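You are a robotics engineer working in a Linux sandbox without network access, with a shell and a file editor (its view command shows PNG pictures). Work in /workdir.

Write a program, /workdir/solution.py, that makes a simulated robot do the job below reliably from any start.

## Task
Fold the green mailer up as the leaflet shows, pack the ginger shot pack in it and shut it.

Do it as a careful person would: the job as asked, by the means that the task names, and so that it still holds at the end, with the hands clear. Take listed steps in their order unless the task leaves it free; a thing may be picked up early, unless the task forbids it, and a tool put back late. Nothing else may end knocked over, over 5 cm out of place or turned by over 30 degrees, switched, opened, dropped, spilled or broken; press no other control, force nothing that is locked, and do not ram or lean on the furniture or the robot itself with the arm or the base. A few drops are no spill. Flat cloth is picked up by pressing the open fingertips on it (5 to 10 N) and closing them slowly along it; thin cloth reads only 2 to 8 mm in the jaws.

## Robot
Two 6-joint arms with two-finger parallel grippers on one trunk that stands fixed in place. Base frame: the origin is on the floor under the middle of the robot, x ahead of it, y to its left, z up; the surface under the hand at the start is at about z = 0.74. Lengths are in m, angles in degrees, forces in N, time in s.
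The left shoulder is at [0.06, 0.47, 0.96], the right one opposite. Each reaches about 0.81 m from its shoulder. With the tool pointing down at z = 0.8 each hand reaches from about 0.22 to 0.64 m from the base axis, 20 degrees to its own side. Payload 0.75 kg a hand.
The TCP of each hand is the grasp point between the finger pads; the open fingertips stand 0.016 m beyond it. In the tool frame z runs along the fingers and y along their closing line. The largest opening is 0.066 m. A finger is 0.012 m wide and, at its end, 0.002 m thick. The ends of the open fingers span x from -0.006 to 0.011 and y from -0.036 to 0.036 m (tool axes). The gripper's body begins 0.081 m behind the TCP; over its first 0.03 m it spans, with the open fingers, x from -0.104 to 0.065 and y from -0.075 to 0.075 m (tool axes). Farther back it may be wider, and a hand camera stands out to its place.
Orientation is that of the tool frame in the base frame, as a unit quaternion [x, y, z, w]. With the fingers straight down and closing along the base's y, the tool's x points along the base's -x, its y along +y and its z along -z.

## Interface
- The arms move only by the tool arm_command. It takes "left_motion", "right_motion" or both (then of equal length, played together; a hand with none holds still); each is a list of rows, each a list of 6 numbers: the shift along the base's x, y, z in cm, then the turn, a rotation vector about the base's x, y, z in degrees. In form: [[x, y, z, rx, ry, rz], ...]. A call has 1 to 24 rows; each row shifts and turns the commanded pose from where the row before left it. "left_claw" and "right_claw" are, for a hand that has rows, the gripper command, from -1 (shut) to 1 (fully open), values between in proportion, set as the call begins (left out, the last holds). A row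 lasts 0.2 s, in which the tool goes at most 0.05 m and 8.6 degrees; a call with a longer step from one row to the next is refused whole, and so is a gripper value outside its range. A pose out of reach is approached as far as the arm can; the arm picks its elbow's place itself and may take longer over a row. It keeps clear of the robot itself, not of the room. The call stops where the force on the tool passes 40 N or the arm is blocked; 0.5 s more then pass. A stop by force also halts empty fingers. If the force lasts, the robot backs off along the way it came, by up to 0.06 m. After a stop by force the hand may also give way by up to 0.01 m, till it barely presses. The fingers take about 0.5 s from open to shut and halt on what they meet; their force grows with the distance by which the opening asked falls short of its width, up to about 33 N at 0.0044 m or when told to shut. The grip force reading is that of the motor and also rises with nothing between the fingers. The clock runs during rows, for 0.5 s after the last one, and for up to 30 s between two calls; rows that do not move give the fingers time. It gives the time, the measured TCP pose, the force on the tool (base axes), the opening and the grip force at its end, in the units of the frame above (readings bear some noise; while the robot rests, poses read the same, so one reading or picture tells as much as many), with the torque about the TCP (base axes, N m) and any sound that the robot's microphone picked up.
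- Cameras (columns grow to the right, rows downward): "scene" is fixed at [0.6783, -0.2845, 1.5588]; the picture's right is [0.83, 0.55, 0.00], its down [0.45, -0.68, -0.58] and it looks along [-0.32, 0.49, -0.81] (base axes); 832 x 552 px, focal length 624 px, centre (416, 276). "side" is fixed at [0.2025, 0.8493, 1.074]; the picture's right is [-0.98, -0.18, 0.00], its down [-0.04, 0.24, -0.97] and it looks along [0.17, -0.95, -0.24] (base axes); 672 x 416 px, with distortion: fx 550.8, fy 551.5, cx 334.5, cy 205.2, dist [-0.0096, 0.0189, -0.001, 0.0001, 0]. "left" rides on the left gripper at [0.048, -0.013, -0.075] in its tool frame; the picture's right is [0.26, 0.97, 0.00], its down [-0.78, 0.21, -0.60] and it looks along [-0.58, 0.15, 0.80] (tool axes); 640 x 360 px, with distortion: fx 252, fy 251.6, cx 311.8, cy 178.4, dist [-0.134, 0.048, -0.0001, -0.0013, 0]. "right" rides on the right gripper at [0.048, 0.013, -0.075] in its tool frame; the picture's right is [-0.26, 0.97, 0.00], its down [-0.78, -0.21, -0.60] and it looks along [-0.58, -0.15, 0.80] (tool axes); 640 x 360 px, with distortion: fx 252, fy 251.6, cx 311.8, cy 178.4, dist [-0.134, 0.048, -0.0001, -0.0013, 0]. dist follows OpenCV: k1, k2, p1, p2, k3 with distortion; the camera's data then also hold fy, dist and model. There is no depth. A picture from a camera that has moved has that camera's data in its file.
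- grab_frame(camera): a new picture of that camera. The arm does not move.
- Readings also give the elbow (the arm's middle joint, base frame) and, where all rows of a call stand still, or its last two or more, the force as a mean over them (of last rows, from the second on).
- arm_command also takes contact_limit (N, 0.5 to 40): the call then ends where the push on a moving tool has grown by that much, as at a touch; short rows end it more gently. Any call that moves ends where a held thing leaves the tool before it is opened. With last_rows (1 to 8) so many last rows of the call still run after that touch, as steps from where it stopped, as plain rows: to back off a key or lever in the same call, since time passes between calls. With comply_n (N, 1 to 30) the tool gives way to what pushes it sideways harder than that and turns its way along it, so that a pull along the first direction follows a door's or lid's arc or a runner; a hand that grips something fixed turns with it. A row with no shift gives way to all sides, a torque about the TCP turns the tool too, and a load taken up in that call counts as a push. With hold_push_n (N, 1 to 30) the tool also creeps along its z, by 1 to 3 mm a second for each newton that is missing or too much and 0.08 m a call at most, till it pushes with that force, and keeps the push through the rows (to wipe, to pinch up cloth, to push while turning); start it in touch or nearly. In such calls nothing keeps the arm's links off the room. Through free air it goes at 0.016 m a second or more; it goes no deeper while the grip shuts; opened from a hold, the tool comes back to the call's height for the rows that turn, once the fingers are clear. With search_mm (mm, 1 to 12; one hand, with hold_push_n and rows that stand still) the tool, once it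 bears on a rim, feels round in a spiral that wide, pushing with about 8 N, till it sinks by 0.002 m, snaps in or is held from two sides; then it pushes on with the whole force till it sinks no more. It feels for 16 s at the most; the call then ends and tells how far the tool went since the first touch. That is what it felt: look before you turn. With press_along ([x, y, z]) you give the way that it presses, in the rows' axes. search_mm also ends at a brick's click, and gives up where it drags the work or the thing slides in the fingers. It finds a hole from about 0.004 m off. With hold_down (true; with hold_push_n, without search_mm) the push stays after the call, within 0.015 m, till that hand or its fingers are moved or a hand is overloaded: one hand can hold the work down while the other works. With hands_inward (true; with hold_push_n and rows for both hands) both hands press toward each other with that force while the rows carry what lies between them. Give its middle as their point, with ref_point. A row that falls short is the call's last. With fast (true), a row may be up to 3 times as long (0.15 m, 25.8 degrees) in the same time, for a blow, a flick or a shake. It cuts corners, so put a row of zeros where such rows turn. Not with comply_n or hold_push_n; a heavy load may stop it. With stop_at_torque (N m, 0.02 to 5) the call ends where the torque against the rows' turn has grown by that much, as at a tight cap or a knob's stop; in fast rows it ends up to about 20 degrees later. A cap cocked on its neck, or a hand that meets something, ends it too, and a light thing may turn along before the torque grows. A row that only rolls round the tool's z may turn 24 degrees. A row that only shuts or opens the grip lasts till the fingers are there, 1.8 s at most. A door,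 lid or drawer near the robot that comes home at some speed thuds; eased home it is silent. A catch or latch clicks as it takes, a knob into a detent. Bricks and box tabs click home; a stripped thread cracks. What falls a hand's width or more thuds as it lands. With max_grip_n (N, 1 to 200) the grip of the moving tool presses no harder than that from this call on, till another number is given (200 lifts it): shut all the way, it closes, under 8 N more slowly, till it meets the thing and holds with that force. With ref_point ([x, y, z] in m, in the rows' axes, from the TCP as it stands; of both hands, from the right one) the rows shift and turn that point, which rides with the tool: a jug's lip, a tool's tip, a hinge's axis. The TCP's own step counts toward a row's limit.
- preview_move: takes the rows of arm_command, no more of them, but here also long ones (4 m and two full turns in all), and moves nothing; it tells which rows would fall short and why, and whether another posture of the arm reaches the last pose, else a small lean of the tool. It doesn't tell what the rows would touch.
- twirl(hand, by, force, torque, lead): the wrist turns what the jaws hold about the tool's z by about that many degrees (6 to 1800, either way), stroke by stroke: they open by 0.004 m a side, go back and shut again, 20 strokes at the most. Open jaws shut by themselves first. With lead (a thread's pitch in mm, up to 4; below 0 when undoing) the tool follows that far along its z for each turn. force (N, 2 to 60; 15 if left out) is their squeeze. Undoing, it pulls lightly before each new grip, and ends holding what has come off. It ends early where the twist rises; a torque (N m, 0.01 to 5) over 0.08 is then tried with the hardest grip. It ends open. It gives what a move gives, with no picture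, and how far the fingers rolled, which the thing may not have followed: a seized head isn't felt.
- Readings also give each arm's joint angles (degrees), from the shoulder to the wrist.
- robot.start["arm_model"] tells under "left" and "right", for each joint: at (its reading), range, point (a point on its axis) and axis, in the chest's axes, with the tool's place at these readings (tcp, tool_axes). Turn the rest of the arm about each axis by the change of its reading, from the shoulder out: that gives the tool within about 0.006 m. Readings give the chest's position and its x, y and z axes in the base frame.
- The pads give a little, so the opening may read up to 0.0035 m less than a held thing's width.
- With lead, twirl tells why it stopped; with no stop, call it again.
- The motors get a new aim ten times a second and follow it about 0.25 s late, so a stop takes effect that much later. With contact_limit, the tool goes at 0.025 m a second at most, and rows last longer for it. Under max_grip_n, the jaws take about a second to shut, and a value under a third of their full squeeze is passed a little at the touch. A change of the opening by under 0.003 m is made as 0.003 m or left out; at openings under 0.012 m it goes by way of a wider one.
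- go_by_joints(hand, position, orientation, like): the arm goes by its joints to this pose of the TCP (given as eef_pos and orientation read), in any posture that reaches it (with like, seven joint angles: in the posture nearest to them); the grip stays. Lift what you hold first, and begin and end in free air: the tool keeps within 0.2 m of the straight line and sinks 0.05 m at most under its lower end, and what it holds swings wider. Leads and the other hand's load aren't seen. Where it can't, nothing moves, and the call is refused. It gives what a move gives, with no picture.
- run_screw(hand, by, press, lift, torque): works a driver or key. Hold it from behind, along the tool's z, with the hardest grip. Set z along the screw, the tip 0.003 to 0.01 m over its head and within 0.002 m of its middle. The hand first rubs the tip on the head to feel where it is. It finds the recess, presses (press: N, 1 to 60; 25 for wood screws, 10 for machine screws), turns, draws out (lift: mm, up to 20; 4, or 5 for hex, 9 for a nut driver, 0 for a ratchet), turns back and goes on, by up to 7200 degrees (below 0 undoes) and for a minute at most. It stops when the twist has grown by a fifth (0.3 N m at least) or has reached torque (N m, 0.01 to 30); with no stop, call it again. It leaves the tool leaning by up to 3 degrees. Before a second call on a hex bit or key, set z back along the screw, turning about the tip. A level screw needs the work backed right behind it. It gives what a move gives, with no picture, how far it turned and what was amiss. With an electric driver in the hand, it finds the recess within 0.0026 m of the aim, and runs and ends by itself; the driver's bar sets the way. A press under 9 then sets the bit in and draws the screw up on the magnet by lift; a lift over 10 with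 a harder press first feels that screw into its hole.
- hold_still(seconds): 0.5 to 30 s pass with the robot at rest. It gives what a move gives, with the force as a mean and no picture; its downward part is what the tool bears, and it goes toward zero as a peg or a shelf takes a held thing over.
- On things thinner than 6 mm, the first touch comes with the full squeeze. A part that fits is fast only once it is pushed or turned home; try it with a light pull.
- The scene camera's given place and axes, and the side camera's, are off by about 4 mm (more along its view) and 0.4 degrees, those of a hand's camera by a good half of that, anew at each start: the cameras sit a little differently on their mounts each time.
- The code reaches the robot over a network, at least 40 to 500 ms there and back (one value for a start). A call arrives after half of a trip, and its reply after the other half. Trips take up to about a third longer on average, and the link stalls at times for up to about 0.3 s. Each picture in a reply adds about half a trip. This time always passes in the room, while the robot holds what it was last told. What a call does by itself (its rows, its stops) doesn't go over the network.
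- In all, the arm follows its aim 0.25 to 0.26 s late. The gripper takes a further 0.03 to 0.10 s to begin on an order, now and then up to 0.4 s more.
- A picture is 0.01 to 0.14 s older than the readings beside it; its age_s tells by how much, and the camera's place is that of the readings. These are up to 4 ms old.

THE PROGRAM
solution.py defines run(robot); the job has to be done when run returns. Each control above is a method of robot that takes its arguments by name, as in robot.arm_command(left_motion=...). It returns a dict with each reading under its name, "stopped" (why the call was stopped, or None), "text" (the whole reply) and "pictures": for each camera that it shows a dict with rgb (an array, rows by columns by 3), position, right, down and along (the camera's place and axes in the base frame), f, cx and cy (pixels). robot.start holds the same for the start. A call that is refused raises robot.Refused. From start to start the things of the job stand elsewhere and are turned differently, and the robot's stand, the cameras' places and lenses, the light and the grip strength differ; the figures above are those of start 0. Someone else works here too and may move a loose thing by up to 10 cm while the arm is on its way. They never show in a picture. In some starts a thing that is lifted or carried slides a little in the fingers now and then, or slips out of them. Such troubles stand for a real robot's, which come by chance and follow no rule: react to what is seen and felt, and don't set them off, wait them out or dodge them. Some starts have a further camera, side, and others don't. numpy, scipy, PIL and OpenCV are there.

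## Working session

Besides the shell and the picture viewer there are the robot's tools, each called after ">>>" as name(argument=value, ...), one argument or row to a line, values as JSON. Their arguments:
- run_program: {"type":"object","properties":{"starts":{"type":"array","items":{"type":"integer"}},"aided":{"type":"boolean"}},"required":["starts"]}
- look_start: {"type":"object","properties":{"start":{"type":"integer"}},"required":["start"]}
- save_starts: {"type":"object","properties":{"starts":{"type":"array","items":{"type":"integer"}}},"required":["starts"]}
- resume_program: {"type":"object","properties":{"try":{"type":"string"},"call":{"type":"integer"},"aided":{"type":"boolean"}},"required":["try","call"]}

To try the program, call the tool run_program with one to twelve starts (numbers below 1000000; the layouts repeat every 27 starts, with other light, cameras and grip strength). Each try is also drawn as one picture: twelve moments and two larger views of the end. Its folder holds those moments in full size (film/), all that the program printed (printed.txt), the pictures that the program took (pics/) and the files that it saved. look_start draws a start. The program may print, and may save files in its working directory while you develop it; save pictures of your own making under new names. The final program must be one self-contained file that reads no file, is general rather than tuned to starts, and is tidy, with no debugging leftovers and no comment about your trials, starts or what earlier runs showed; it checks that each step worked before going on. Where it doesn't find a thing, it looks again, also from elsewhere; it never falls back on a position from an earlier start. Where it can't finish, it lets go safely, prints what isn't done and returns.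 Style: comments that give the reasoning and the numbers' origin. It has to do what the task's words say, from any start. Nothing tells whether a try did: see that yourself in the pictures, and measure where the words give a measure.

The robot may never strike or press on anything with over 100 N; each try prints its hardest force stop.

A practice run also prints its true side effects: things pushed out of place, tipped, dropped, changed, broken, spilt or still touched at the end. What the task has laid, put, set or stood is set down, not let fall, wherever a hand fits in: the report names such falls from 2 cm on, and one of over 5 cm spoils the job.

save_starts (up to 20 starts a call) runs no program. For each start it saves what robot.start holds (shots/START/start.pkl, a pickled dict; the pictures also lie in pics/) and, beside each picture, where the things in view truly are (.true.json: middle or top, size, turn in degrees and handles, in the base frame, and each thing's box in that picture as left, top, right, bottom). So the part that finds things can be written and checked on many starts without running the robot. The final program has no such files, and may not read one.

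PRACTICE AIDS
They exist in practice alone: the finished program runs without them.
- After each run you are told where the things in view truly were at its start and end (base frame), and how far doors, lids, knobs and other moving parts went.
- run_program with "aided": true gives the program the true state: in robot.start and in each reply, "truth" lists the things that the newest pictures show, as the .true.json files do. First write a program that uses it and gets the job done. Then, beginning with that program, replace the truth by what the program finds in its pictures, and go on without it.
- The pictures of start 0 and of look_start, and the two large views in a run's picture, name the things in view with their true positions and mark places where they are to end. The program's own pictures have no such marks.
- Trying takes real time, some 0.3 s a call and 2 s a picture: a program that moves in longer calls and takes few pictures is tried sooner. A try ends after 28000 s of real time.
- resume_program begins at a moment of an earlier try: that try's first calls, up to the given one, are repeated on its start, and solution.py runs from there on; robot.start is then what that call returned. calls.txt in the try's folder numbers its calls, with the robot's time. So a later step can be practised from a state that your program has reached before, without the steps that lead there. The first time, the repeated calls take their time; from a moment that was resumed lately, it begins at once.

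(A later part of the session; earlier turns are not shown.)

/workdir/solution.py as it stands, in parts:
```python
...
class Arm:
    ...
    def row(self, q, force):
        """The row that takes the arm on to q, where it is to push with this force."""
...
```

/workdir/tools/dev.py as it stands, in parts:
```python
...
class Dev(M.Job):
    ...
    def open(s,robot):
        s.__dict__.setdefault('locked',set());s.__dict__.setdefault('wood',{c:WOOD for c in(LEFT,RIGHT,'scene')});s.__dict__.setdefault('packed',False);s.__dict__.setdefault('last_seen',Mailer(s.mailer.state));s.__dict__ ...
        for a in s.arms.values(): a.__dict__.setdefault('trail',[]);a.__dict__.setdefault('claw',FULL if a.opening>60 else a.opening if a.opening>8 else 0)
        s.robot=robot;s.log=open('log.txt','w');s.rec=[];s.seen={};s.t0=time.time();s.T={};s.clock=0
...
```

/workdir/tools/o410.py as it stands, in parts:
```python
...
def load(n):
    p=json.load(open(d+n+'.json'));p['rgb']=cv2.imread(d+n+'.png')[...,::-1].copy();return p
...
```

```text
truly, at the end (base frame, m): green mailer middle [0.368, 0.006, 0.741], turned -97.0 degrees; ginger shot pack middle [0.365, 0.007, 0.761], turned 86.0 degrees; green mailer inside top [0.372, 0.006, 0.743], turned -97.0 degrees; kale wad middle [0.381, -0.25, 0.764], turned -85.0 degrees; pineapple cube middle [0.31, -0.275, 0.764], turned -111.0 degrees; green mailer left wall top middle [0.378, 0.091, 0.789], turned to 93.2 degrees (shut 90.0, open 0.0); green mailer right wall top middle [0.358, -0.078, 0.789], turned to 93.4 degrees (shut 90.0, open 0.0); kale wad middle [0.377, -0.307, 0.764], turned -98.0 degrees; green mailer left front ear middle [0.348, 0.094, 0.764], turned to 89.4 degrees (shut 90.0, open 0.0); green mailer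 left outer wall middle [0.379, 0.094, 0.766], turned to 89.4 degrees (shut 90.0, open 0.0); green mailer right outer wall middle [0.358, -0.082, 0.766], turned to 89.4 degrees (shut 90.0, open 0.0); green mailer left inner wall middle [0.378, 0.087, 0.766], turned to 85.9 degrees (shut 90.0, open 0.0); green mailer right back ear middle [0.387, -0.082, 0.764], turned to 89.5 degrees (shut 90.0, open 0.0); green mailer right inner wall middle [0.358, -0.075, 0.765], turned to 85.7 degrees (shut 90.0, open 0.0); green mailer left lid wing middle [0.377, 0.079, 0.77], turned to 101.6 degrees (shut 90.0, open 0.0); green mailer right front ear middle [0.328, -0.075, 0.764], turned to 89.4 degrees (shut 90.0, open 0.0)
truly, parts that move: green mailer right inner wall turns from 90 (shut) to 0 (open) degrees: 0 at the start, 0 to 100.8 on the way, 85.7 at the end; green mailer right wall top turns from 90 (shut) to 0 (open) degrees: 0 at the start, -0.1 to 97.7 on the way, 93.4 at the end; green mailer left outer wall turns from 90 (shut) to 0 (open) degrees: -0 at the start, -0 to 90.6 on the way, 89.4 at the end; green mailer right outer wall turns from 90 (shut) to 0 (open) degrees: -0 at the start, -0 to 90.6 on the way, 89.4 at the end; green mailer right back ear turns from 90 (shut) to 0 (open) degrees: 0 at the start, -11.9 to 148 on the way, 89.5 at the end; green mailer left back ear turns from 90 (shut) to 0 (open) degrees: 0 at the start, -11.9 to 146.1 on the way, 89.5 at the end; green mailer left wall top turns from 90 (shut) to 0 (open) degrees: 0 at the start, 0 to 99.8 on the way, 93.2 at the end; green mailer back wall turns from 90 (shut) to 0 (open) degrees: -0 at the start, -0 to 141.7 on the way, 91.3 at the end
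The mailer is folded, packed and shut.

start 423: the program ran to its end; ended at 1141 s after 600 calls; force stops 0; side effects: none; picture: runs/099_start423/film.png
truly, at the start (base frame, m): green mailer middle [0.302, 0.006, 0.741], turned -72.0 degrees; ginger shot pack middle [0.485, -0.238, 0.758], turned 65.0 degrees; green mailer inside top [0.306, 0.007, 0.743], turned -72.0 degrees; green mailer left back ear middle [0.339, 0.131, 0.741], turned to 0.0 degrees (shut 90.0, open 0.0); green mailer left outer wall middle [0.266, 0.112, 0.741], turned to -0.0 degrees (shut 90.0, open 0.0); green mailer left wall top middle [0.258, 0.138, 0.741], turned to 0.0 degrees (shut 90.0, open 0.0); green mailer left lid wing middle [0.417, 0.143, 0.741], turned to 0.0 degrees (shut 90.0, open 0.0); green mailer back wall middle [0.375, 0.03, 0.741], turned to -0.0 degrees (shut 90.0, open 0.0); green mailer left inner wall middle [0.249, 0.164, 0.741], turned to 0.0 degrees (shut 90.0, open 0.0); green mailer lid middle [0.446, 0.053, 0.741], turned to -0.0 degrees (shut 90.0, open 0.0); green mailer left front ear middle [0.197, 0.084, 0.741], turned to -0.0 degrees (shut 90.0, open 0.0); green mailer right inner wall middle [0.355, -0.153, 0.741], turned to 0.0 degrees (shut 90.0, open 0.0); green mailer right wall top middle [0.346, -0.127, 0.741], turned to 0.0 degrees (shut 90.0, open 0.0); green mailer right outer wall middle [0.338, -0.101, 0.741], turned to 0.0 degrees (shut 90.0, open 0.0); green mailer right front ear middle [0.265, -0.12, 0.741], turned to -0.0 degrees (shut 90.0, open 0.0); green mailer front wall middle [0.23, -0.019, 0.741], turned to 0.0 degrees (shut 90.0, open 0.0)
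truly, at the end (base frame, m): green mailer middle [0.364, 0.007, 0.741], turned -96.0 degrees; ginger shot pack middle [0.366, 0.005, 0.761], turned 84.0 degrees; green mailer inside top [0.368, 0.006, 0.743], turned -96.0 degrees; green mailer right wall top middle [0.355, -0.078, 0.789], turned to 94.3 degrees (shut 90.0, open 0.0); green mailer left wall top middle [0.373, 0.091, 0.789], turned to 94.2 degrees (shut 90.0, open 0.0); green mailer right outer wall middle [0.354, -0.081, 0.766], turned to 89.4 degrees (shut 90.0, open 0.0); green mailer left outer wall middle [0.373, 0.095, 0.766], turned to 89.4 degrees (shut 90.0, open 0.0); green mailer left front ear middle [0.343, 0.094, 0.764], turned to 89.4 degrees (shut 90.0, open 0.0); green mailer right back ear middle [0.384, -0.081, 0.764], turned to 89.5 degrees (shut 90.0, open 0.0); green mailer right inner wall middle [0.355, -0.074, 0.765], turned to 84.9 degrees (shut 90.0, open 0.0); green mailer left inner wall middle [0.373, 0.087, 0.765], turned to 84.9 degrees (shut 90.0, open 0.0); green mailer right lid wing middle [0.356, -0.066, 0.77], turned to 103.3 degrees (shut 90.0, open 0.0); green mailer right front ear middle [0.324, -0.075, 0.764], turned to 89.4 degrees (shut 90.0, open 0.0); green mailer left lid wing middle [0.372, 0.08, 0.77], turned to 102.0 degrees (shut 90.0, open 0.0); green mailer left back ear middle [0.402, 0.088, 0.764], turned to 89.5 degrees (shut 90.0, open 0.0); green mailer lid middle [0.364, 0.007, 0.787], turned to 91.2 degrees (shut 90.0, open 0.0)
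truly, parts that move: green mailer left back ear turns from 90 (shut) to 0 (open) degrees: 0 at the start, -14.9 to 146.3 on the way, 89.5 at the end; green mailer left outer wall turns from 90 (shut) to 0 (open) degrees: -0 at the start, -0 to 90.6 on the way, 89.4 at the end; green mailer left wall top turns from 90 (shut) to 0 (open) degrees: 0 at the start, 0 to 99.7 on the way, 94.2 at the end; green mailer left lid wing turns from 90 (shut) to 0 (open) degrees: 0 at the start, 0 to 172 on the way, 102 at the end; green mailer back wall turns from 90 (shut) to 0 (open) degrees: -0 at the start, -0 to 143.2 on the way, 91.4 at the end; green mailer left inner wall turns from 90 (shut) to 0 (open) degrees: 0 at the start, 0 to 99.9 on the way, 84.9 at the end; green mailer lid turns from 90 (shut) to 0 (open) degrees: -0 at the start, -1.7 to 91.3 on the way, 91.2 at the end; green mailer left front ear turns from 90 (shut) to 0 (open) degrees: -0 at the start, -17.6 to 143.5 on the way, 89.4 at the end
The mailer is folded, packed and shut.

start 424: the program ran to its end; ended at 1168 s after 631 calls; force stops 0; side effects: none; picture: runs/099_start424/film.png
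truly, at the start (base frame, m): green mailer middle [0.396, 0.204, 0.741], turned -75.0 degrees; ginger shot pack middle [0.509, -0.064, 0.758], turned 122.0 degrees; green mailer inside top [0.4, 0.205, 0.743], turned -75.0 degrees; green mailer left outer wall middle [0.366, 0.312, 0.741], turned to -0.0 degrees (shut 90.0, open 0.0); green mailer left wall top middle [0.359, 0.338, 0.741], turned to 0.0 degrees (shut 90.0, open 0.0); green mailer left inner wall middle [0.352, 0.364, 0.741], turned to 0.0 degrees (shut 90.0, open 0.0); green mailer left front ear middle [0.295, 0.287, 0.741], turned to -0.0 degrees (shut 90.0, open 0.0); green mailer left back ear middle [0.44, 0.327, 0.741], turned to 0.0 degrees (shut 90.0, open 0.0); green mailer front wall middle [0.323, 0.183, 0.741], turned to 0.0 degrees (shut 90.0, open 0.0); green mailer right front ear middle [0.352, 0.08, 0.741], turned to -0.0 degrees (shut 90.0, open 0.0); green mailer back wall middle [0.47, 0.224, 0.741], turned to -0.0 degrees (shut 90.0, open 0.0); green mailer right inner wall middle [0.441, 0.043, 0.741], turned to 0.0 degrees (shut 90.0, open 0.0); pineapple cube middle [0.41, -0.225, 0.764], turned -111.0 degrees; green mailer right wall top middle [0.433, 0.069, 0.741], turned to 0.0 degrees (shut 90.0, open 0.0); green mailer left lid wing middle [0.518, 0.335, 0.741], turned to 0.0 degrees (shut 90.0, open 0.0); kale wad middle [0.481, -0.2, 0.764], turned -85.0 degrees
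truly, at the end (base frame, m): green mailer middle [0.359, 0.017, 0.741], turned -100.0 degrees; ginger shot pack middle [0.36, 0.016, 0.761], turned -101.0 degrees; green mailer inside top [0.363, 0.016, 0.743], turned -100.0 degrees; pineapple cube middle [0.41, -0.225, 0.764], turned -111.0 degrees; green mailer left wall top middle [0.374, 0.101, 0.79], turned to 87.3 degrees (shut 90.0, open 0.0); green mailer right wall top middle [0.344, -0.067, 0.789], turned to 93.9 degrees (shut 90.0, open 0.0); pineapple cube middle [0.405, -0.285, 0.764], turned -97.0 degrees; green mailer left front ear middle [0.344, 0.106, 0.764], turned to 89.4 degrees (shut 90.0, open 0.0); green mailer right outer wall middle [0.344, -0.07, 0.766], turned to 89.4 degrees (shut 90.0, open 0.0); green mailer left outer wall middle [0.374, 0.104, 0.766], turned to 89.4 degrees (shut 90.0, open 0.0); green mailer right back ear middle [0.373, -0.072, 0.764], turned to 89.5 degrees (shut 90.0, open 0.0); green mailer left inner wall middle [0.373, 0.097, 0.766], turned to 91.9 degrees (shut 90.0, open 0.0); green mailer right inner wall middle [0.345, -0.063, 0.765], turned to 85.2 degrees (shut 90.0, open 0.0); green mailer left lid wing middle [0.372, 0.089, 0.77], turned to 101.5 degrees (shut 90.0, open 0.0); green mailer right lid wing middle [0.347, -0.055, 0.77], turned to 103.4 degrees (shut 90.0, open 0.0); green mailer right front ear middle [0.315, -0.062, 0.764], turned to 89.4 degrees (shut 90.0, open 0.0)
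truly, parts that move: green mailer left outer wall turns from 90 (shut) to 0 (open) degrees: -0 at the start, -0 to 90.6 on the way, 89.4 at the end; green mailer left wall top turns from 90 (shut) to 0 (open) degrees: 0 at the start, 0 to 99 on the way, 87.3 at the end; green mailer left inner wall turns from 90 (shut) to 0 (open) degrees: 0 at the start, 0 to 99.1 on the way, 91.9 at the end; green mailer left front ear turns from 90 (shut) to 0 (open) degrees: -0 at the start, -11.3 to 144.1 on the way, 89.4 at the end; green mailer left back ear turns from 90 (shut) to 0 (open) degrees: 0 at the start, -10.1 to 146.5 on the way, 89.4 at the end; green mailer front wall turns from 90 (shut) to 0 (open) degrees: 0 at the start, 0 to 139.9 on the way, 89.3 at the end; green mailer right front ear turns from 90 (shut) to 0 (open) degrees: -0 at the start, -11.3 to 149.9 on the way, 89.4 at the end; green mailer back wall turns from 90 (shut) to 0 (open) degrees: -0 at the start, -0 to 140.9 on the way, 91.2 at the end
The mailer is folded, packed and shut.

start 425: the program ran to its end; ended at 1390 s after 677 calls; force stops 0; side effects: none; picture: runs/099_start425/film.png
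truly, at the start (base frame, m): green mailer middle [0.356, 0.056, 0.741], turned -68.0 degrees; ginger shot pack middle [0.449, -0.194, 0.758], turned 91.0 degrees; green mailer inside top [0.36, 0.058, 0.743], turned -68.0 degrees; green mailer right front ear middle [0.327, -0.072, 0.741], turned to -0.0 degrees (shut 90.0, open 0.0); green mailer right inner wall middle [0.419, -0.098, 0.741], turned to 0.0 degrees (shut 90.0, open 0.0); green mailer right wall top middle [0.409, -0.073, 0.741], turned to 0.0 degrees (shut 90.0, open 0.0); green mailer right outer wall middle [0.399, -0.048, 0.741], turned to 0.0 degrees (shut 90.0, open 0.0); green mailer front wall middle [0.285, 0.027, 0.741], turned to 0.0 degrees (shut 90.0, open 0.0); green mailer left outer wall middle [0.313, 0.16, 0.741], turned to -0.0 degrees (shut 90.0, open 0.0); green mailer right back ear middle [0.466, -0.015, 0.741], turned to 0.0 degrees (shut 90.0, open 0.0); green mailer left wall top middle [0.303, 0.186, 0.741], turned to 0.0 degrees (shut 90.0, open 0.0); kale wad middle [0.381, -0.35, 0.764], turned -85.0 degrees; green mailer left inner wall middle [0.293, 0.21, 0.741], turned to 0.0 degrees (shut 90.0, open 0.0); green mailer left back ear middle [0.385, 0.184, 0.741], turned to 0.0 degrees (shut 90.0, open 0.0); green mailer left front ear middle [0.245, 0.127, 0.741], turned to -0.0 degrees (shut 90.0, open 0.0); pineapple cube middle [0.31, -0.375, 0.764], turned -111.0 degrees
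truly, at the end (base frame, m): green mailer middle [0.358, 0.004, 0.741], turned -95.0 degrees; ginger shot pack middle [0.362, 0.004, 0.761], turned 84.0 degrees; green mailer inside top [0.362, 0.004, 0.743], turned -95.0 degrees; green mailer right wall top middle [0.35, -0.081, 0.789], turned to 94.3 degrees (shut 90.0, open 0.0); green mailer left wall top middle [0.366, 0.089, 0.789], turned to 94.4 degrees (shut 90.0, open 0.0); green mailer right outer wall middle [0.349, -0.084, 0.766], turned to 89.4 degrees (shut 90.0, open 0.0); green mailer left outer wall middle [0.366, 0.092, 0.766], turned to 89.4 degrees (shut 90.0, open 0.0); green mailer right back ear middle [0.379, -0.084, 0.764], turned to 89.5 degrees (shut 90.0, open 0.0); green mailer left front ear middle [0.336, 0.092, 0.764], turned to 89.4 degrees (shut 90.0, open 0.0); green mailer right inner wall middle [0.35, -0.077, 0.765], turned to 84.9 degrees (shut 90.0, open 0.0); green mailer right lid wing middle [0.351, -0.069, 0.77], turned to 103.4 degrees (shut 90.0, open 0.0); green mailer left inner wall middle [0.365, 0.085, 0.765], turned to 84.7 degrees (shut 90.0, open 0.0); green mailer right front ear middle [0.32, -0.078, 0.764], turned to 89.4 degrees (shut 90.0, open 0.0); green mailer left lid wing middle [0.365, 0.077, 0.77], turned to 101.8 degrees (shut 90.0, open 0.0); green mailer left back ear middle [0.395, 0.086, 0.764], turned to 89.5 degrees (shut 90.0, open 0.0); kale wad middle [0.381, -0.35, 0.764], turned -85.0 degrees
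truly, parts that move: green mailer right front ear turns from 90 (shut) to 0 (open) degrees: -0 at the start, -16.1 to 150.2 on the way, 89.4 at the end; green mailer right inner wall turns from 90 (shut) to 0 (open) degrees: 0 at the start, 0 to 100.1 on the way, 84.9 at the end; green mailer right wall top turns from 90 (shut) to 0 (open) degrees: 0 at the start, -0.2 to 99.3 on the way, 94.3 at the end; green mailer right outer wall turns from 90 (shut) to 0 (open) degrees: 0 at the start, 0 to 90.6 on the way, 89.4 at the end; green mailer front wall turns from 90 (shut) to 0 (open) degrees: 0 at the start, 0 to 141.9 on the way, 89.1 at the end; green mailer left outer wall turns from 90 (shut) to 0 (open) degrees: -0 at the start, -0 to 90.5 on the way, 89.4 at the end; green mailer right back ear turns from 90 (shut) to 0 (open) degrees: 0 at the start, -26.6 to 152.1 on the way, 89.5 at the end; green mailer left wall top turns from 90 (shut) to 0 (open) degrees: 0 at the start, 0 to 99.4 on the way, 94.4 at the end
While putting the pack in: the pack has slipped out of the fingers.
The mailer is folded, packed and shut.

start 426: the program ran to its end; ended at 1275 s after 608 calls; force stops 0; side effects: none; picture: runs/099_start426/film.png
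truly, at the start (base frame, m): green mailer middle [0.325, 0.056, 0.741], turned -60.0 degrees; ginger shot pack middle [0.481, -0.165, 0.758], turned 65.0 degrees; green mailer inside top [0.328, 0.058, 0.743], turned -60.0 degrees; green mailer right front ear middle [0.314, -0.075, 0.741], turned to -0.0 degrees (shut 90.0, open 0.0); green mailer right inner wall middle [0.409, -0.089, 0.741], turned to 0.0 degrees (shut 90.0, open 0.0); green mailer right wall top middle [0.395, -0.065, 0.741], turned to 0.0 degrees (shut 90.0, open 0.0); green mailer right outer wall middle [0.381, -0.042, 0.741], turned to 0.0 degrees (shut 90.0, open 0.0); kale wad middle [0.381, -0.3, 0.764], turned -85.0 degrees; green mailer front wall middle [0.259, 0.017, 0.741], turned to 0.0 degrees (shut 90.0, open 0.0); pineapple cube middle [0.31, -0.325, 0.764], turned -111.0 degrees; green mailer right back ear middle [0.444, 0.0, 0.741], turned to 0.0 degrees (shut 90.0, open 0.0); kale wad middle [0.377, -0.357, 0.764], turned -98.0 degrees; green mailer left outer wall middle [0.268, 0.153, 0.741], turned to -0.0 degrees (shut 90.0, open 0.0); green mailer back wall middle [0.391, 0.094, 0.741], turned to -0.0 degrees (shut 90.0, open 0.0); green mailer left front ear middle [0.206, 0.111, 0.741], turned to -0.0 degrees (shut 90.0, open 0.0); green mailer left wall top middle [0.255, 0.177, 0.741], turned to 0.0 degrees (shut 90.0, open 0.0)
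truly, at the end (base frame, m): green mailer middle [0.353, 0.011, 0.741], turned -96.0 degrees; ginger shot pack middle [0.356, 0.011, 0.761], turned 83.0 degrees; green mailer inside top [0.357, 0.01, 0.743], turned -96.0 degrees; green mailer left wall top middle [0.361, 0.095, 0.79], turned to 87.3 degrees (shut 90.0, open 0.0); green mailer right wall top middle [0.344, -0.074, 0.789], turned to 94.6 degrees (shut 90.0, open 0.0); kale wad middle [0.381, -0.3, 0.764], turned -85.0 degrees; green mailer left outer wall middle [0.362, 0.099, 0.766], turned to 89.4 degrees (shut 90.0, open 0.0); green mailer left inner wall middle [0.361, 0.092, 0.766], turned to 91.9 degrees (shut 90.0, open 0.0); green mailer right outer wall middle [0.344, -0.077, 0.766], turned to 89.4 degrees (shut 90.0, open 0.0); green mailer left lid wing middle [0.36, 0.084, 0.77], turned to 102.0 degrees (shut 90.0, open 0.0); green mailer right back ear middle [0.373, -0.077, 0.764], turned to 89.5 degrees (shut 90.0, open 0.0); green mailer right inner wall middle [0.344, -0.07, 0.765], turned to 84.6 degrees (shut 90.0, open 0.0); pineapple cube middle [0.31, -0.325, 0.764], turned -111.0 degrees; green mailer left back ear middle [0.39, 0.092, 0.764], turned to 89.5 degrees (shut 90.0, open 0.0); green mailer right lid wing middle [0.345, -0.062, 0.77], turned to 103.4 degrees (shut 90.0, open 0.0); green mailer right front ear middle [0.314, -0.071, 0.764], turned to 89.4 degrees (shut 90.0, open 0.0)
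truly, parts that move: green mailer right front ear turns from 90 (shut) to 0 (open) degrees: -0 at the start, -13.9 to 150.5 on the way, 89.4 at the end; green mailer right inner wall turns from 90 (shut) to 0 (open) degrees: 0 at the start, 0 to 99.3 on the way, 84.6 at the end; green mailer right wall top turns from 90 (shut) to 0 (open) degrees: 0 at the start, -0.1 to 99.4 on the way, 94.6 at the end; green mailer right outer wall turns from 90 (shut) to 0 (open) degrees: 0 at the start, 0 to 90.6 on the way, 89.4 at the end; green mailer front wall turns from 90 (shut) to 0 (open) degrees: 0 at the start, 0 to 141.1 on the way, 89.2 at the end; green mailer right back ear turns from 90 (shut) to 0 (open) degrees: 0 at the start, -24.3 to 149.1 on the way, 89.5 at the end; green mailer left outer wall turns from 90 (shut) to 0 (open) degrees: -0 at the start, -0 to 90.6 on the way, 89.4 at the end; green mailer back wall turns from 90 (shut) to 0 (open) degrees: -0 at the start, -0 to 146.6 on the way, 91.4 at the end
The mailer is folded, packed and shut.

start 427: the program ran to its end; ended at 1359 s after 630 calls; force stops 0; side effects: none; picture: runs/099_start427/film.png
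truly, at the start (base frame, m): green mailer middle [0.4, 0.157, 0.741], turned -63.0 degrees; ginger shot pack middle [0.391, -0.134, 0.758], turned -171.0 degrees; green mailer inside top [0.404, 0.158, 0.743], turned -63.0 degrees; green mailer left outer wall middle [0.35, 0.257, 0.741], turned to -0.0 degrees (shut 90.0, open 0.0); green mailer left wall top middle [0.337, 0.282, 0.741], turned to 0.0 degrees (shut 90.0, open 0.0); green mailer left front ear middle [0.285, 0.219, 0.741], turned to -0.0 degrees (shut 90.0, open 0.0); green mailer left back ear middle [0.419, 0.286, 0.741], turned to 0.0 degrees (shut 90.0, open 0.0); green mailer left inner wall middle [0.325, 0.306, 0.741], turned to 0.0 degrees (shut 90.0, open 0.0); green mailer front wall middle [0.332, 0.122, 0.741], turned to 0.0 degrees (shut 90.0, open 0.0); green mailer back wall middle [0.469, 0.191, 0.741], turned to -0.0 degrees (shut 90.0, open 0.0); green mailer right front ear middle [0.381, 0.027, 0.741], turned to -0.0 degrees (shut 90.0, open 0.0); green mailer left lid wing middle [0.494, 0.309, 0.741], turned to 0.0 degrees (shut 90.0, open 0.0); green mailer right inner wall middle [0.475, 0.008, 0.741], turned to 0.0 degrees (shut 90.0, open 0.0); green mailer right wall top middle [0.463, 0.032, 0.741], turned to 0.0 degrees (shut 90.0, open 0.0); green mailer right outer wall middle [0.45, 0.056, 0.741], turned to -0.0 degrees (shut 90.0, open 0.0); green mailer lid middle [0.535, 0.225, 0.741], turned to -0.0 degrees (shut 90.0, open 0.0)
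truly, at the end (base frame, m): green mailer middle [0.364, 0.002, 0.741], turned -96.0 degrees; ginger shot pack middle [0.368, 0.004, 0.761], turned -96.0 degrees; green mailer inside top [0.368, 0.001, 0.743], turned -96.0 degrees; pineapple cube middle [0.36, -0.275, 0.764], turned -111.0 degrees; kale wad middle [0.431, -0.25, 0.764], turned -85.0 degrees; green mailer left wall top middle [0.374, 0.086, 0.789], turned to 90.1 degrees (shut 90.0, open 0.0); green mailer right wall top middle [0.355, -0.083, 0.789], turned to 94.1 degrees (shut 90.0, open 0.0); green mailer left front ear middle [0.344, 0.09, 0.764], turned to 89.4 degrees (shut 90.0, open 0.0); green mailer left outer wall middle [0.374, 0.09, 0.766], turned to 89.4 degrees (shut 90.0, open 0.0); green mailer right outer wall middle [0.354, -0.086, 0.766], turned to 89.4 degrees (shut 90.0, open 0.0); kale wad middle [0.427, -0.307, 0.764], turned -98.0 degrees; green mailer left inner wall middle [0.374, 0.083, 0.766], turned to 89.0 degrees (shut 90.0, open 0.0); green mailer right back ear middle [0.384, -0.086, 0.763], turned to 89.5 degrees (shut 90.0, open 0.0); pineapple cube middle [0.355, -0.335, 0.764], turned -97.0 degrees; green mailer right inner wall middle [0.355, -0.079, 0.765], turned to 85.1 degrees (shut 90.0, open 0.0); green mailer left lid wing middle [0.373, 0.075, 0.77], turned to 101.8 degrees (shut 90.0, open 0.0)
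truly, parts that move: green mailer left outer wall turns from 90 (shut) to 0 (open) degrees: -0 at the start, -0 to 90.6 on the way, 89.4 at the end; green mailer left wall top turns from 90 (shut) to 0 (open) degrees: 0 at the start, 0 to 99.4 on the way, 90.1 at the end; green mailer left front ear turns from 90 (shut) to 0 (open) degrees: -0 at the start, -10.6 to 146 on the way, 89.4 at the end; green mailer left back ear turns from 90 (shut) to 0 (open) degrees: 0 at the start, -14.6 to 146.3 on the way, 89.5 at the end; green mailer left inner wall turns from 90 (shut) to 0 (open) degrees: 0 at the start, 0 to 108.3 on the way, 89 at the end; green mailer front wall turns from 90 (shut) to 0 (open) degrees: 0 at the start, 0 to 139.6 on the way, 89 at the end; green mailer back wall turns from 90 (shut) to 0 (open) degrees: -0 at the start, -0 to 143 on the way, 91.5 at the end; green mailer right front ear turns from 90 (shut) to 0 (open) degrees: -0 at the start, -10.6 to 148.3 on the way, 89.4 at the end
The mailer is folded, packed and shut.

start 428: the program ran to its end; ended at 1205 s after 589 calls; force stops 0; side effects: none; picture: runs/099_start428/film.png
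truly, at the start (base frame, m): green mailer middle [0.337, 0.075, 0.741], turned -98.0 degrees; ginger shot pack middle [0.486, -0.222, 0.758], turned -104.0 degrees; green mailer inside top [0.341, 0.074, 0.743], turned -98.0 degrees; kale wad middle [0.431, -0.35, 0.764], turned -85.0 degrees; green mailer right inner wall middle [0.314, -0.091, 0.741], turned to 0.0 degrees (shut 90.0, open 0.0); pineapple cube middle [0.36, -0.375, 0.764], turned -111.0 degrees; green mailer right back ear middle [0.397, -0.042, 0.741], turned to 0.0 degrees (shut 90.0, open 0.0); green mailer right wall top middle [0.318, -0.064, 0.741], turned to 0.0 degrees (shut 90.0, open 0.0); green mailer right lid wing middle [0.476, -0.039, 0.741], turned to 0.0 degrees (shut 90.0, open 0.0); kale wad middle [0.427, -0.407, 0.764], turned -98.0 degrees; green mailer left outer wall middle [0.352, 0.186, 0.741], turned to -0.0 degrees (shut 90.0, open 0.0); green mailer left front ear middle [0.276, 0.191, 0.741], turned to -0.0 degrees (shut 90.0, open 0.0); green mailer right outer wall middle [0.322, -0.037, 0.741], turned to 0.0 degrees (shut 90.0, open 0.0); green mailer left wall top middle [0.355, 0.213, 0.741], turned to 0.0 degrees (shut 90.0, open 0.0); green mailer left inner wall middle [0.359, 0.24, 0.741], turned to 0.0 degrees (shut 90.0, open 0.0); green mailer front wall middle [0.261, 0.085, 0.741], turned to 0.0 degrees (shut 90.0, open 0.0)
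truly, at the end (base frame, m): green mailer middle [0.359, -0.001, 0.741], turned -99.0 degrees; ginger shot pack middle [0.364, 0.0, 0.761], turned -98.0 degrees; green mailer inside top [0.363, -0.001, 0.743], turned -99.0 degrees; green mailer right wall top middle [0.347, -0.085, 0.789], turned to 94.0 degrees (shut 90.0, open 0.0); green mailer left wall top middle [0.372, 0.084, 0.789], turned to 93.7 degrees (shut 90.0, open 0.0); green mailer right outer wall middle [0.346, -0.088, 0.766], turned to 89.4 degrees (shut 90.0, open 0.0); green mailer right back ear middle [0.376, -0.089, 0.764], turned to 89.5 degrees (shut 90.0, open 0.0); green mailer left front ear middle [0.342, 0.088, 0.764], turned to 89.4 degrees (shut 90.0, open 0.0); green mailer left outer wall middle [0.373, 0.087, 0.766], turned to 89.4 degrees (shut 90.0, open 0.0); green mailer right inner wall middle [0.347, -0.081, 0.765], turned to 85.1 degrees (shut 90.0, open 0.0); green mailer right lid wing middle [0.348, -0.073, 0.77], turned to 103.2 degrees (shut 90.0, open 0.0); green mailer right front ear middle [0.317, -0.08, 0.764], turned to 89.4 degrees (shut 90.0, open 0.0); green mailer left inner wall middle [0.371, 0.08, 0.765], turned to 85.4 degrees (shut 90.0, open 0.0); green mailer left lid wing middle [0.37, 0.072, 0.77], turned to 101.7 degrees (shut 90.0, open 0.0); green mailer left back ear middle [0.401, 0.079, 0.764], turned to 89.5 degrees (shut 90.0, open 0.0); kale wad middle [0.431, -0.35, 0.764], turned -85.0 degrees
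truly, parts that move: green mailer right inner wall turns from 90 (shut) to 0 (open) degrees: 0 at the start, 0 to 99.7 on the way, 85.1 at the end; green mailer right back ear turns from 90 (shut) to 0 (open) degrees: 0 at the start, -17.1 to 150.4 on the way, 89.5 at the end; green mailer right wall top turns from 90 (shut) to 0 (open) degrees: 0 at the start, -0.2 to 98.9 on the way, 94 at the end; green mailer right lid wing turns from 90 (shut) to 0 (open) degrees: 0 at the start, 0 to 172 on the way, 103.2 at the end; green mailer left outer wall turns from 90 (shut) to 0 (open) degrees: -0 at the start, -0 to 90.6 on the way, 89.4 at the end; green mailer left front ear turns from 90 (shut) to 0 (open) degrees: -0 at the start, -12.3 to 144.8 on the way, 89.4 at the end; green mailer right outer wall turns from 90 (shut) to 0 (open) degrees: 0 at the start, 0 to 90.6 on the way, 89.4 at the end; green mailer left wall top turns from 90 (shut) to 0 (open) degrees: 0 at the start, 0 to 99.3 on the way, 93.7 at the end
The mailer is folded, packed and shut.
```

```bash
cd /workdir; ls runs/099_start417 runs/099_start417/film; cat runs/099_start4*/printed.txt | sort | uniq -c; python3 - <<'E'
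import cv2,glob,numpy as np
im=cv2.imread('/workdir/runs/099_start417/film.png');print(im.shape)
E
```

```text
runs/099_start417:
calls.txt
film
film.png
pics
printed.txt
solution.py

runs/099_start417/film:
00_0s.png
01_102s.png
02_293s.png
03_432s.png
04_530s.png
05_695s.png
06_867s.png
07_914s.png
08_1053s.png
09_1144s.png
10_1261s.png
11_1315s.png
     12 The mailer is folded, packed and shut.
      1 While putting the pack in: the pack has slipped out of the fingers.
(1000, 1280, 3)
```

View /workdir/runs/099_start425/film.png

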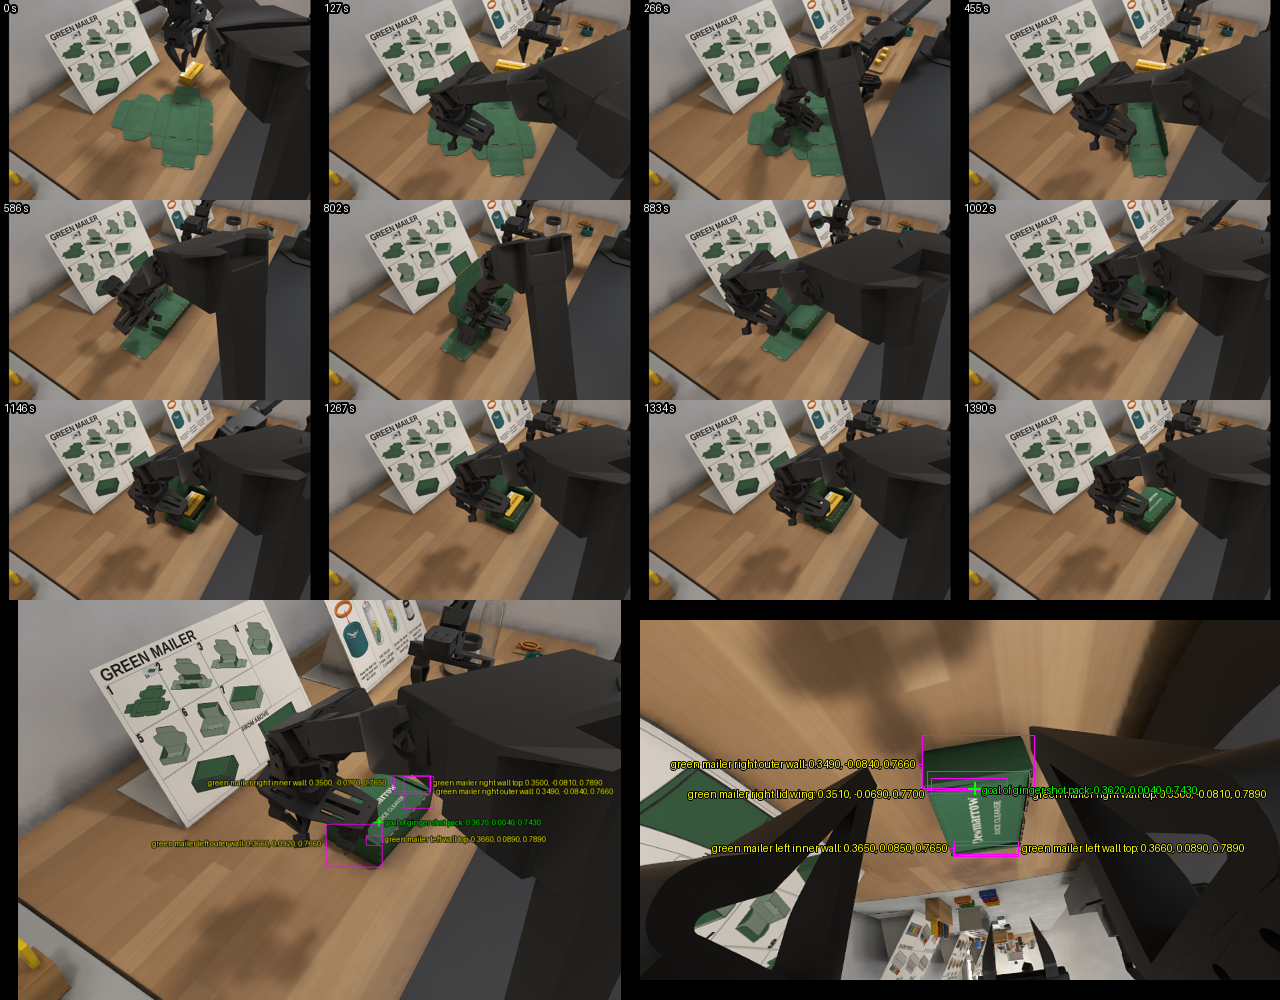

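```bash
cd /workdir; cat > tools/ends.py <<'E'
import cv2,glob,json,sys,numpy as np
T=[]
for d in sorted(glob.glob('/workdir/runs/'+sys.argv[1]+'*')):
    f=sorted(glob.glob(d+'/pics/*scene.png'))[-1];c=json.load(open(f[:-4]+'.json'));im=cv2.imread(f)
    v=np.array([.36,.005,.77])-c['position'];z=v@c['along'];u=int(c['cx']+c['f']*(v@c['right'])/z);w=int(c['cy']+c['f']*(v@c['down'])/z)
    im=cv2.copyMakeBorder(im,200,200,200,200,cv2.BORDER_CONSTANT)[w+200-85:w+200+85,u+200-105:u+200+105]
    im=cv2.resize(im,None,fx=1.5,fy=1.5,interpolation=cv2.INTER_CUBIC);cv2.putText(im,d.split('start')[-1],(4,18),0,.6,(255,255,255),2);T.append(im)
T+=[T[0]*0]*(-len(T)%4)
cv2.imwrite('/workdir/view/a.png',np.vstack([np.hstack(T[i:i+4]) for i in range(0,len(T),4)]))
E
python3 tools/ends.py 099
```

```text
(no output)
```

View /workdir/view/a.png

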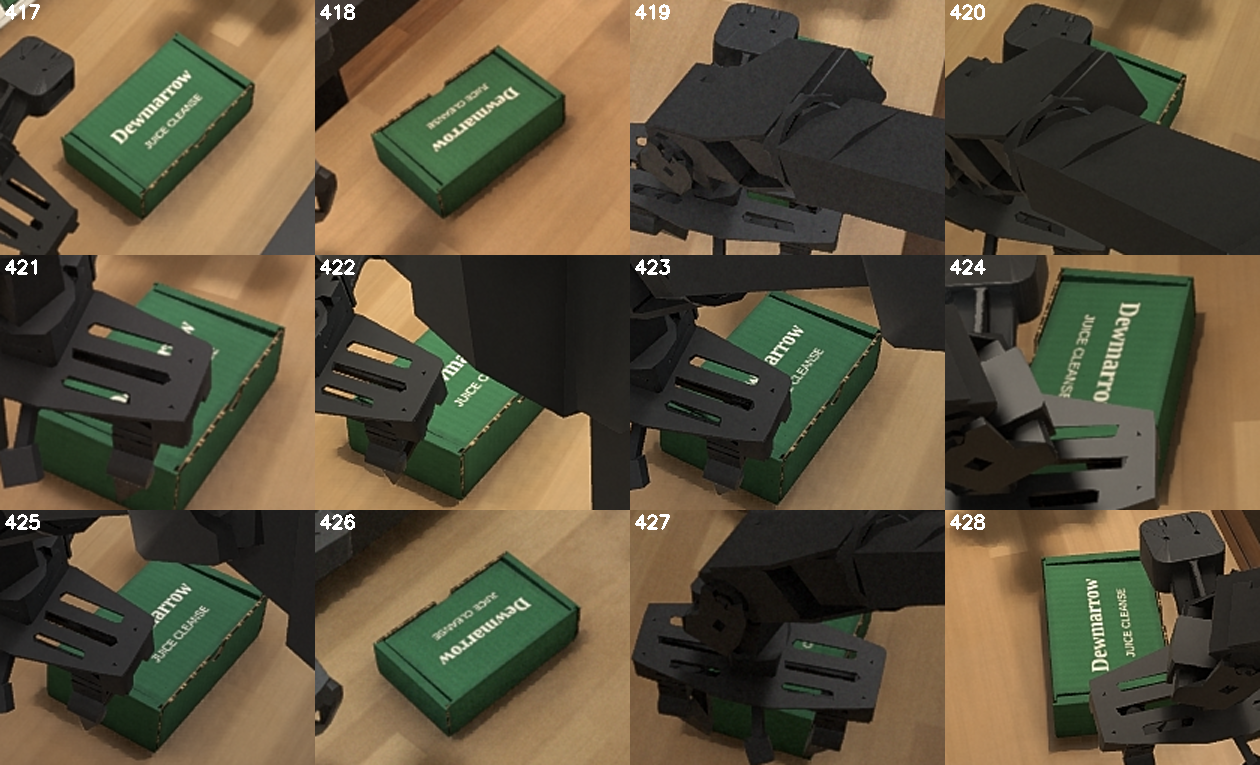

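```bash
cd /workdir; python3 - <<'E'
import cv2,glob,numpy as np
R=[]
for s in (419,420,427):
    d=f'/workdir/runs/099_start{s}';row=[]
    for c in('left','right'):
        im=cv2.imread(sorted(glob.glob(d+f'/pics/*{c}.png'))[-1])[40:300,120:520].copy();cv2.putText(im,f'{s} {c}',(4,18),0,.6,(255,255,255),2);row.append(im)
    R.append(np.vstack(row))
cv2.imwrite('/workdir/view/a.png',np.hstack(R))
E
for d in runs/099_start4*; do echo -n "$d "; wc -l < $d/calls.txt; done | tr '\n' ' '; tail -3 runs/099_start425/calls.txt | cut -c1-200; cmp solution.py runs/099_start425/solution.py && echo same
```

```text
runs/099_start417 663 runs/099_start418 636 runs/099_start419 642 runs/099_start420 633 runs/099_start421 641 runs/099_start422 679 runs/099_start423 600 runs/099_start424 631 runs/099_start425 677 runs/099_start426 608 runs/099_start427 630 runs/099_start428 589 675 1388.6 s grab_frame
676 1389.2 s grab_frame
677 1389.8 s grab_frame
same
```

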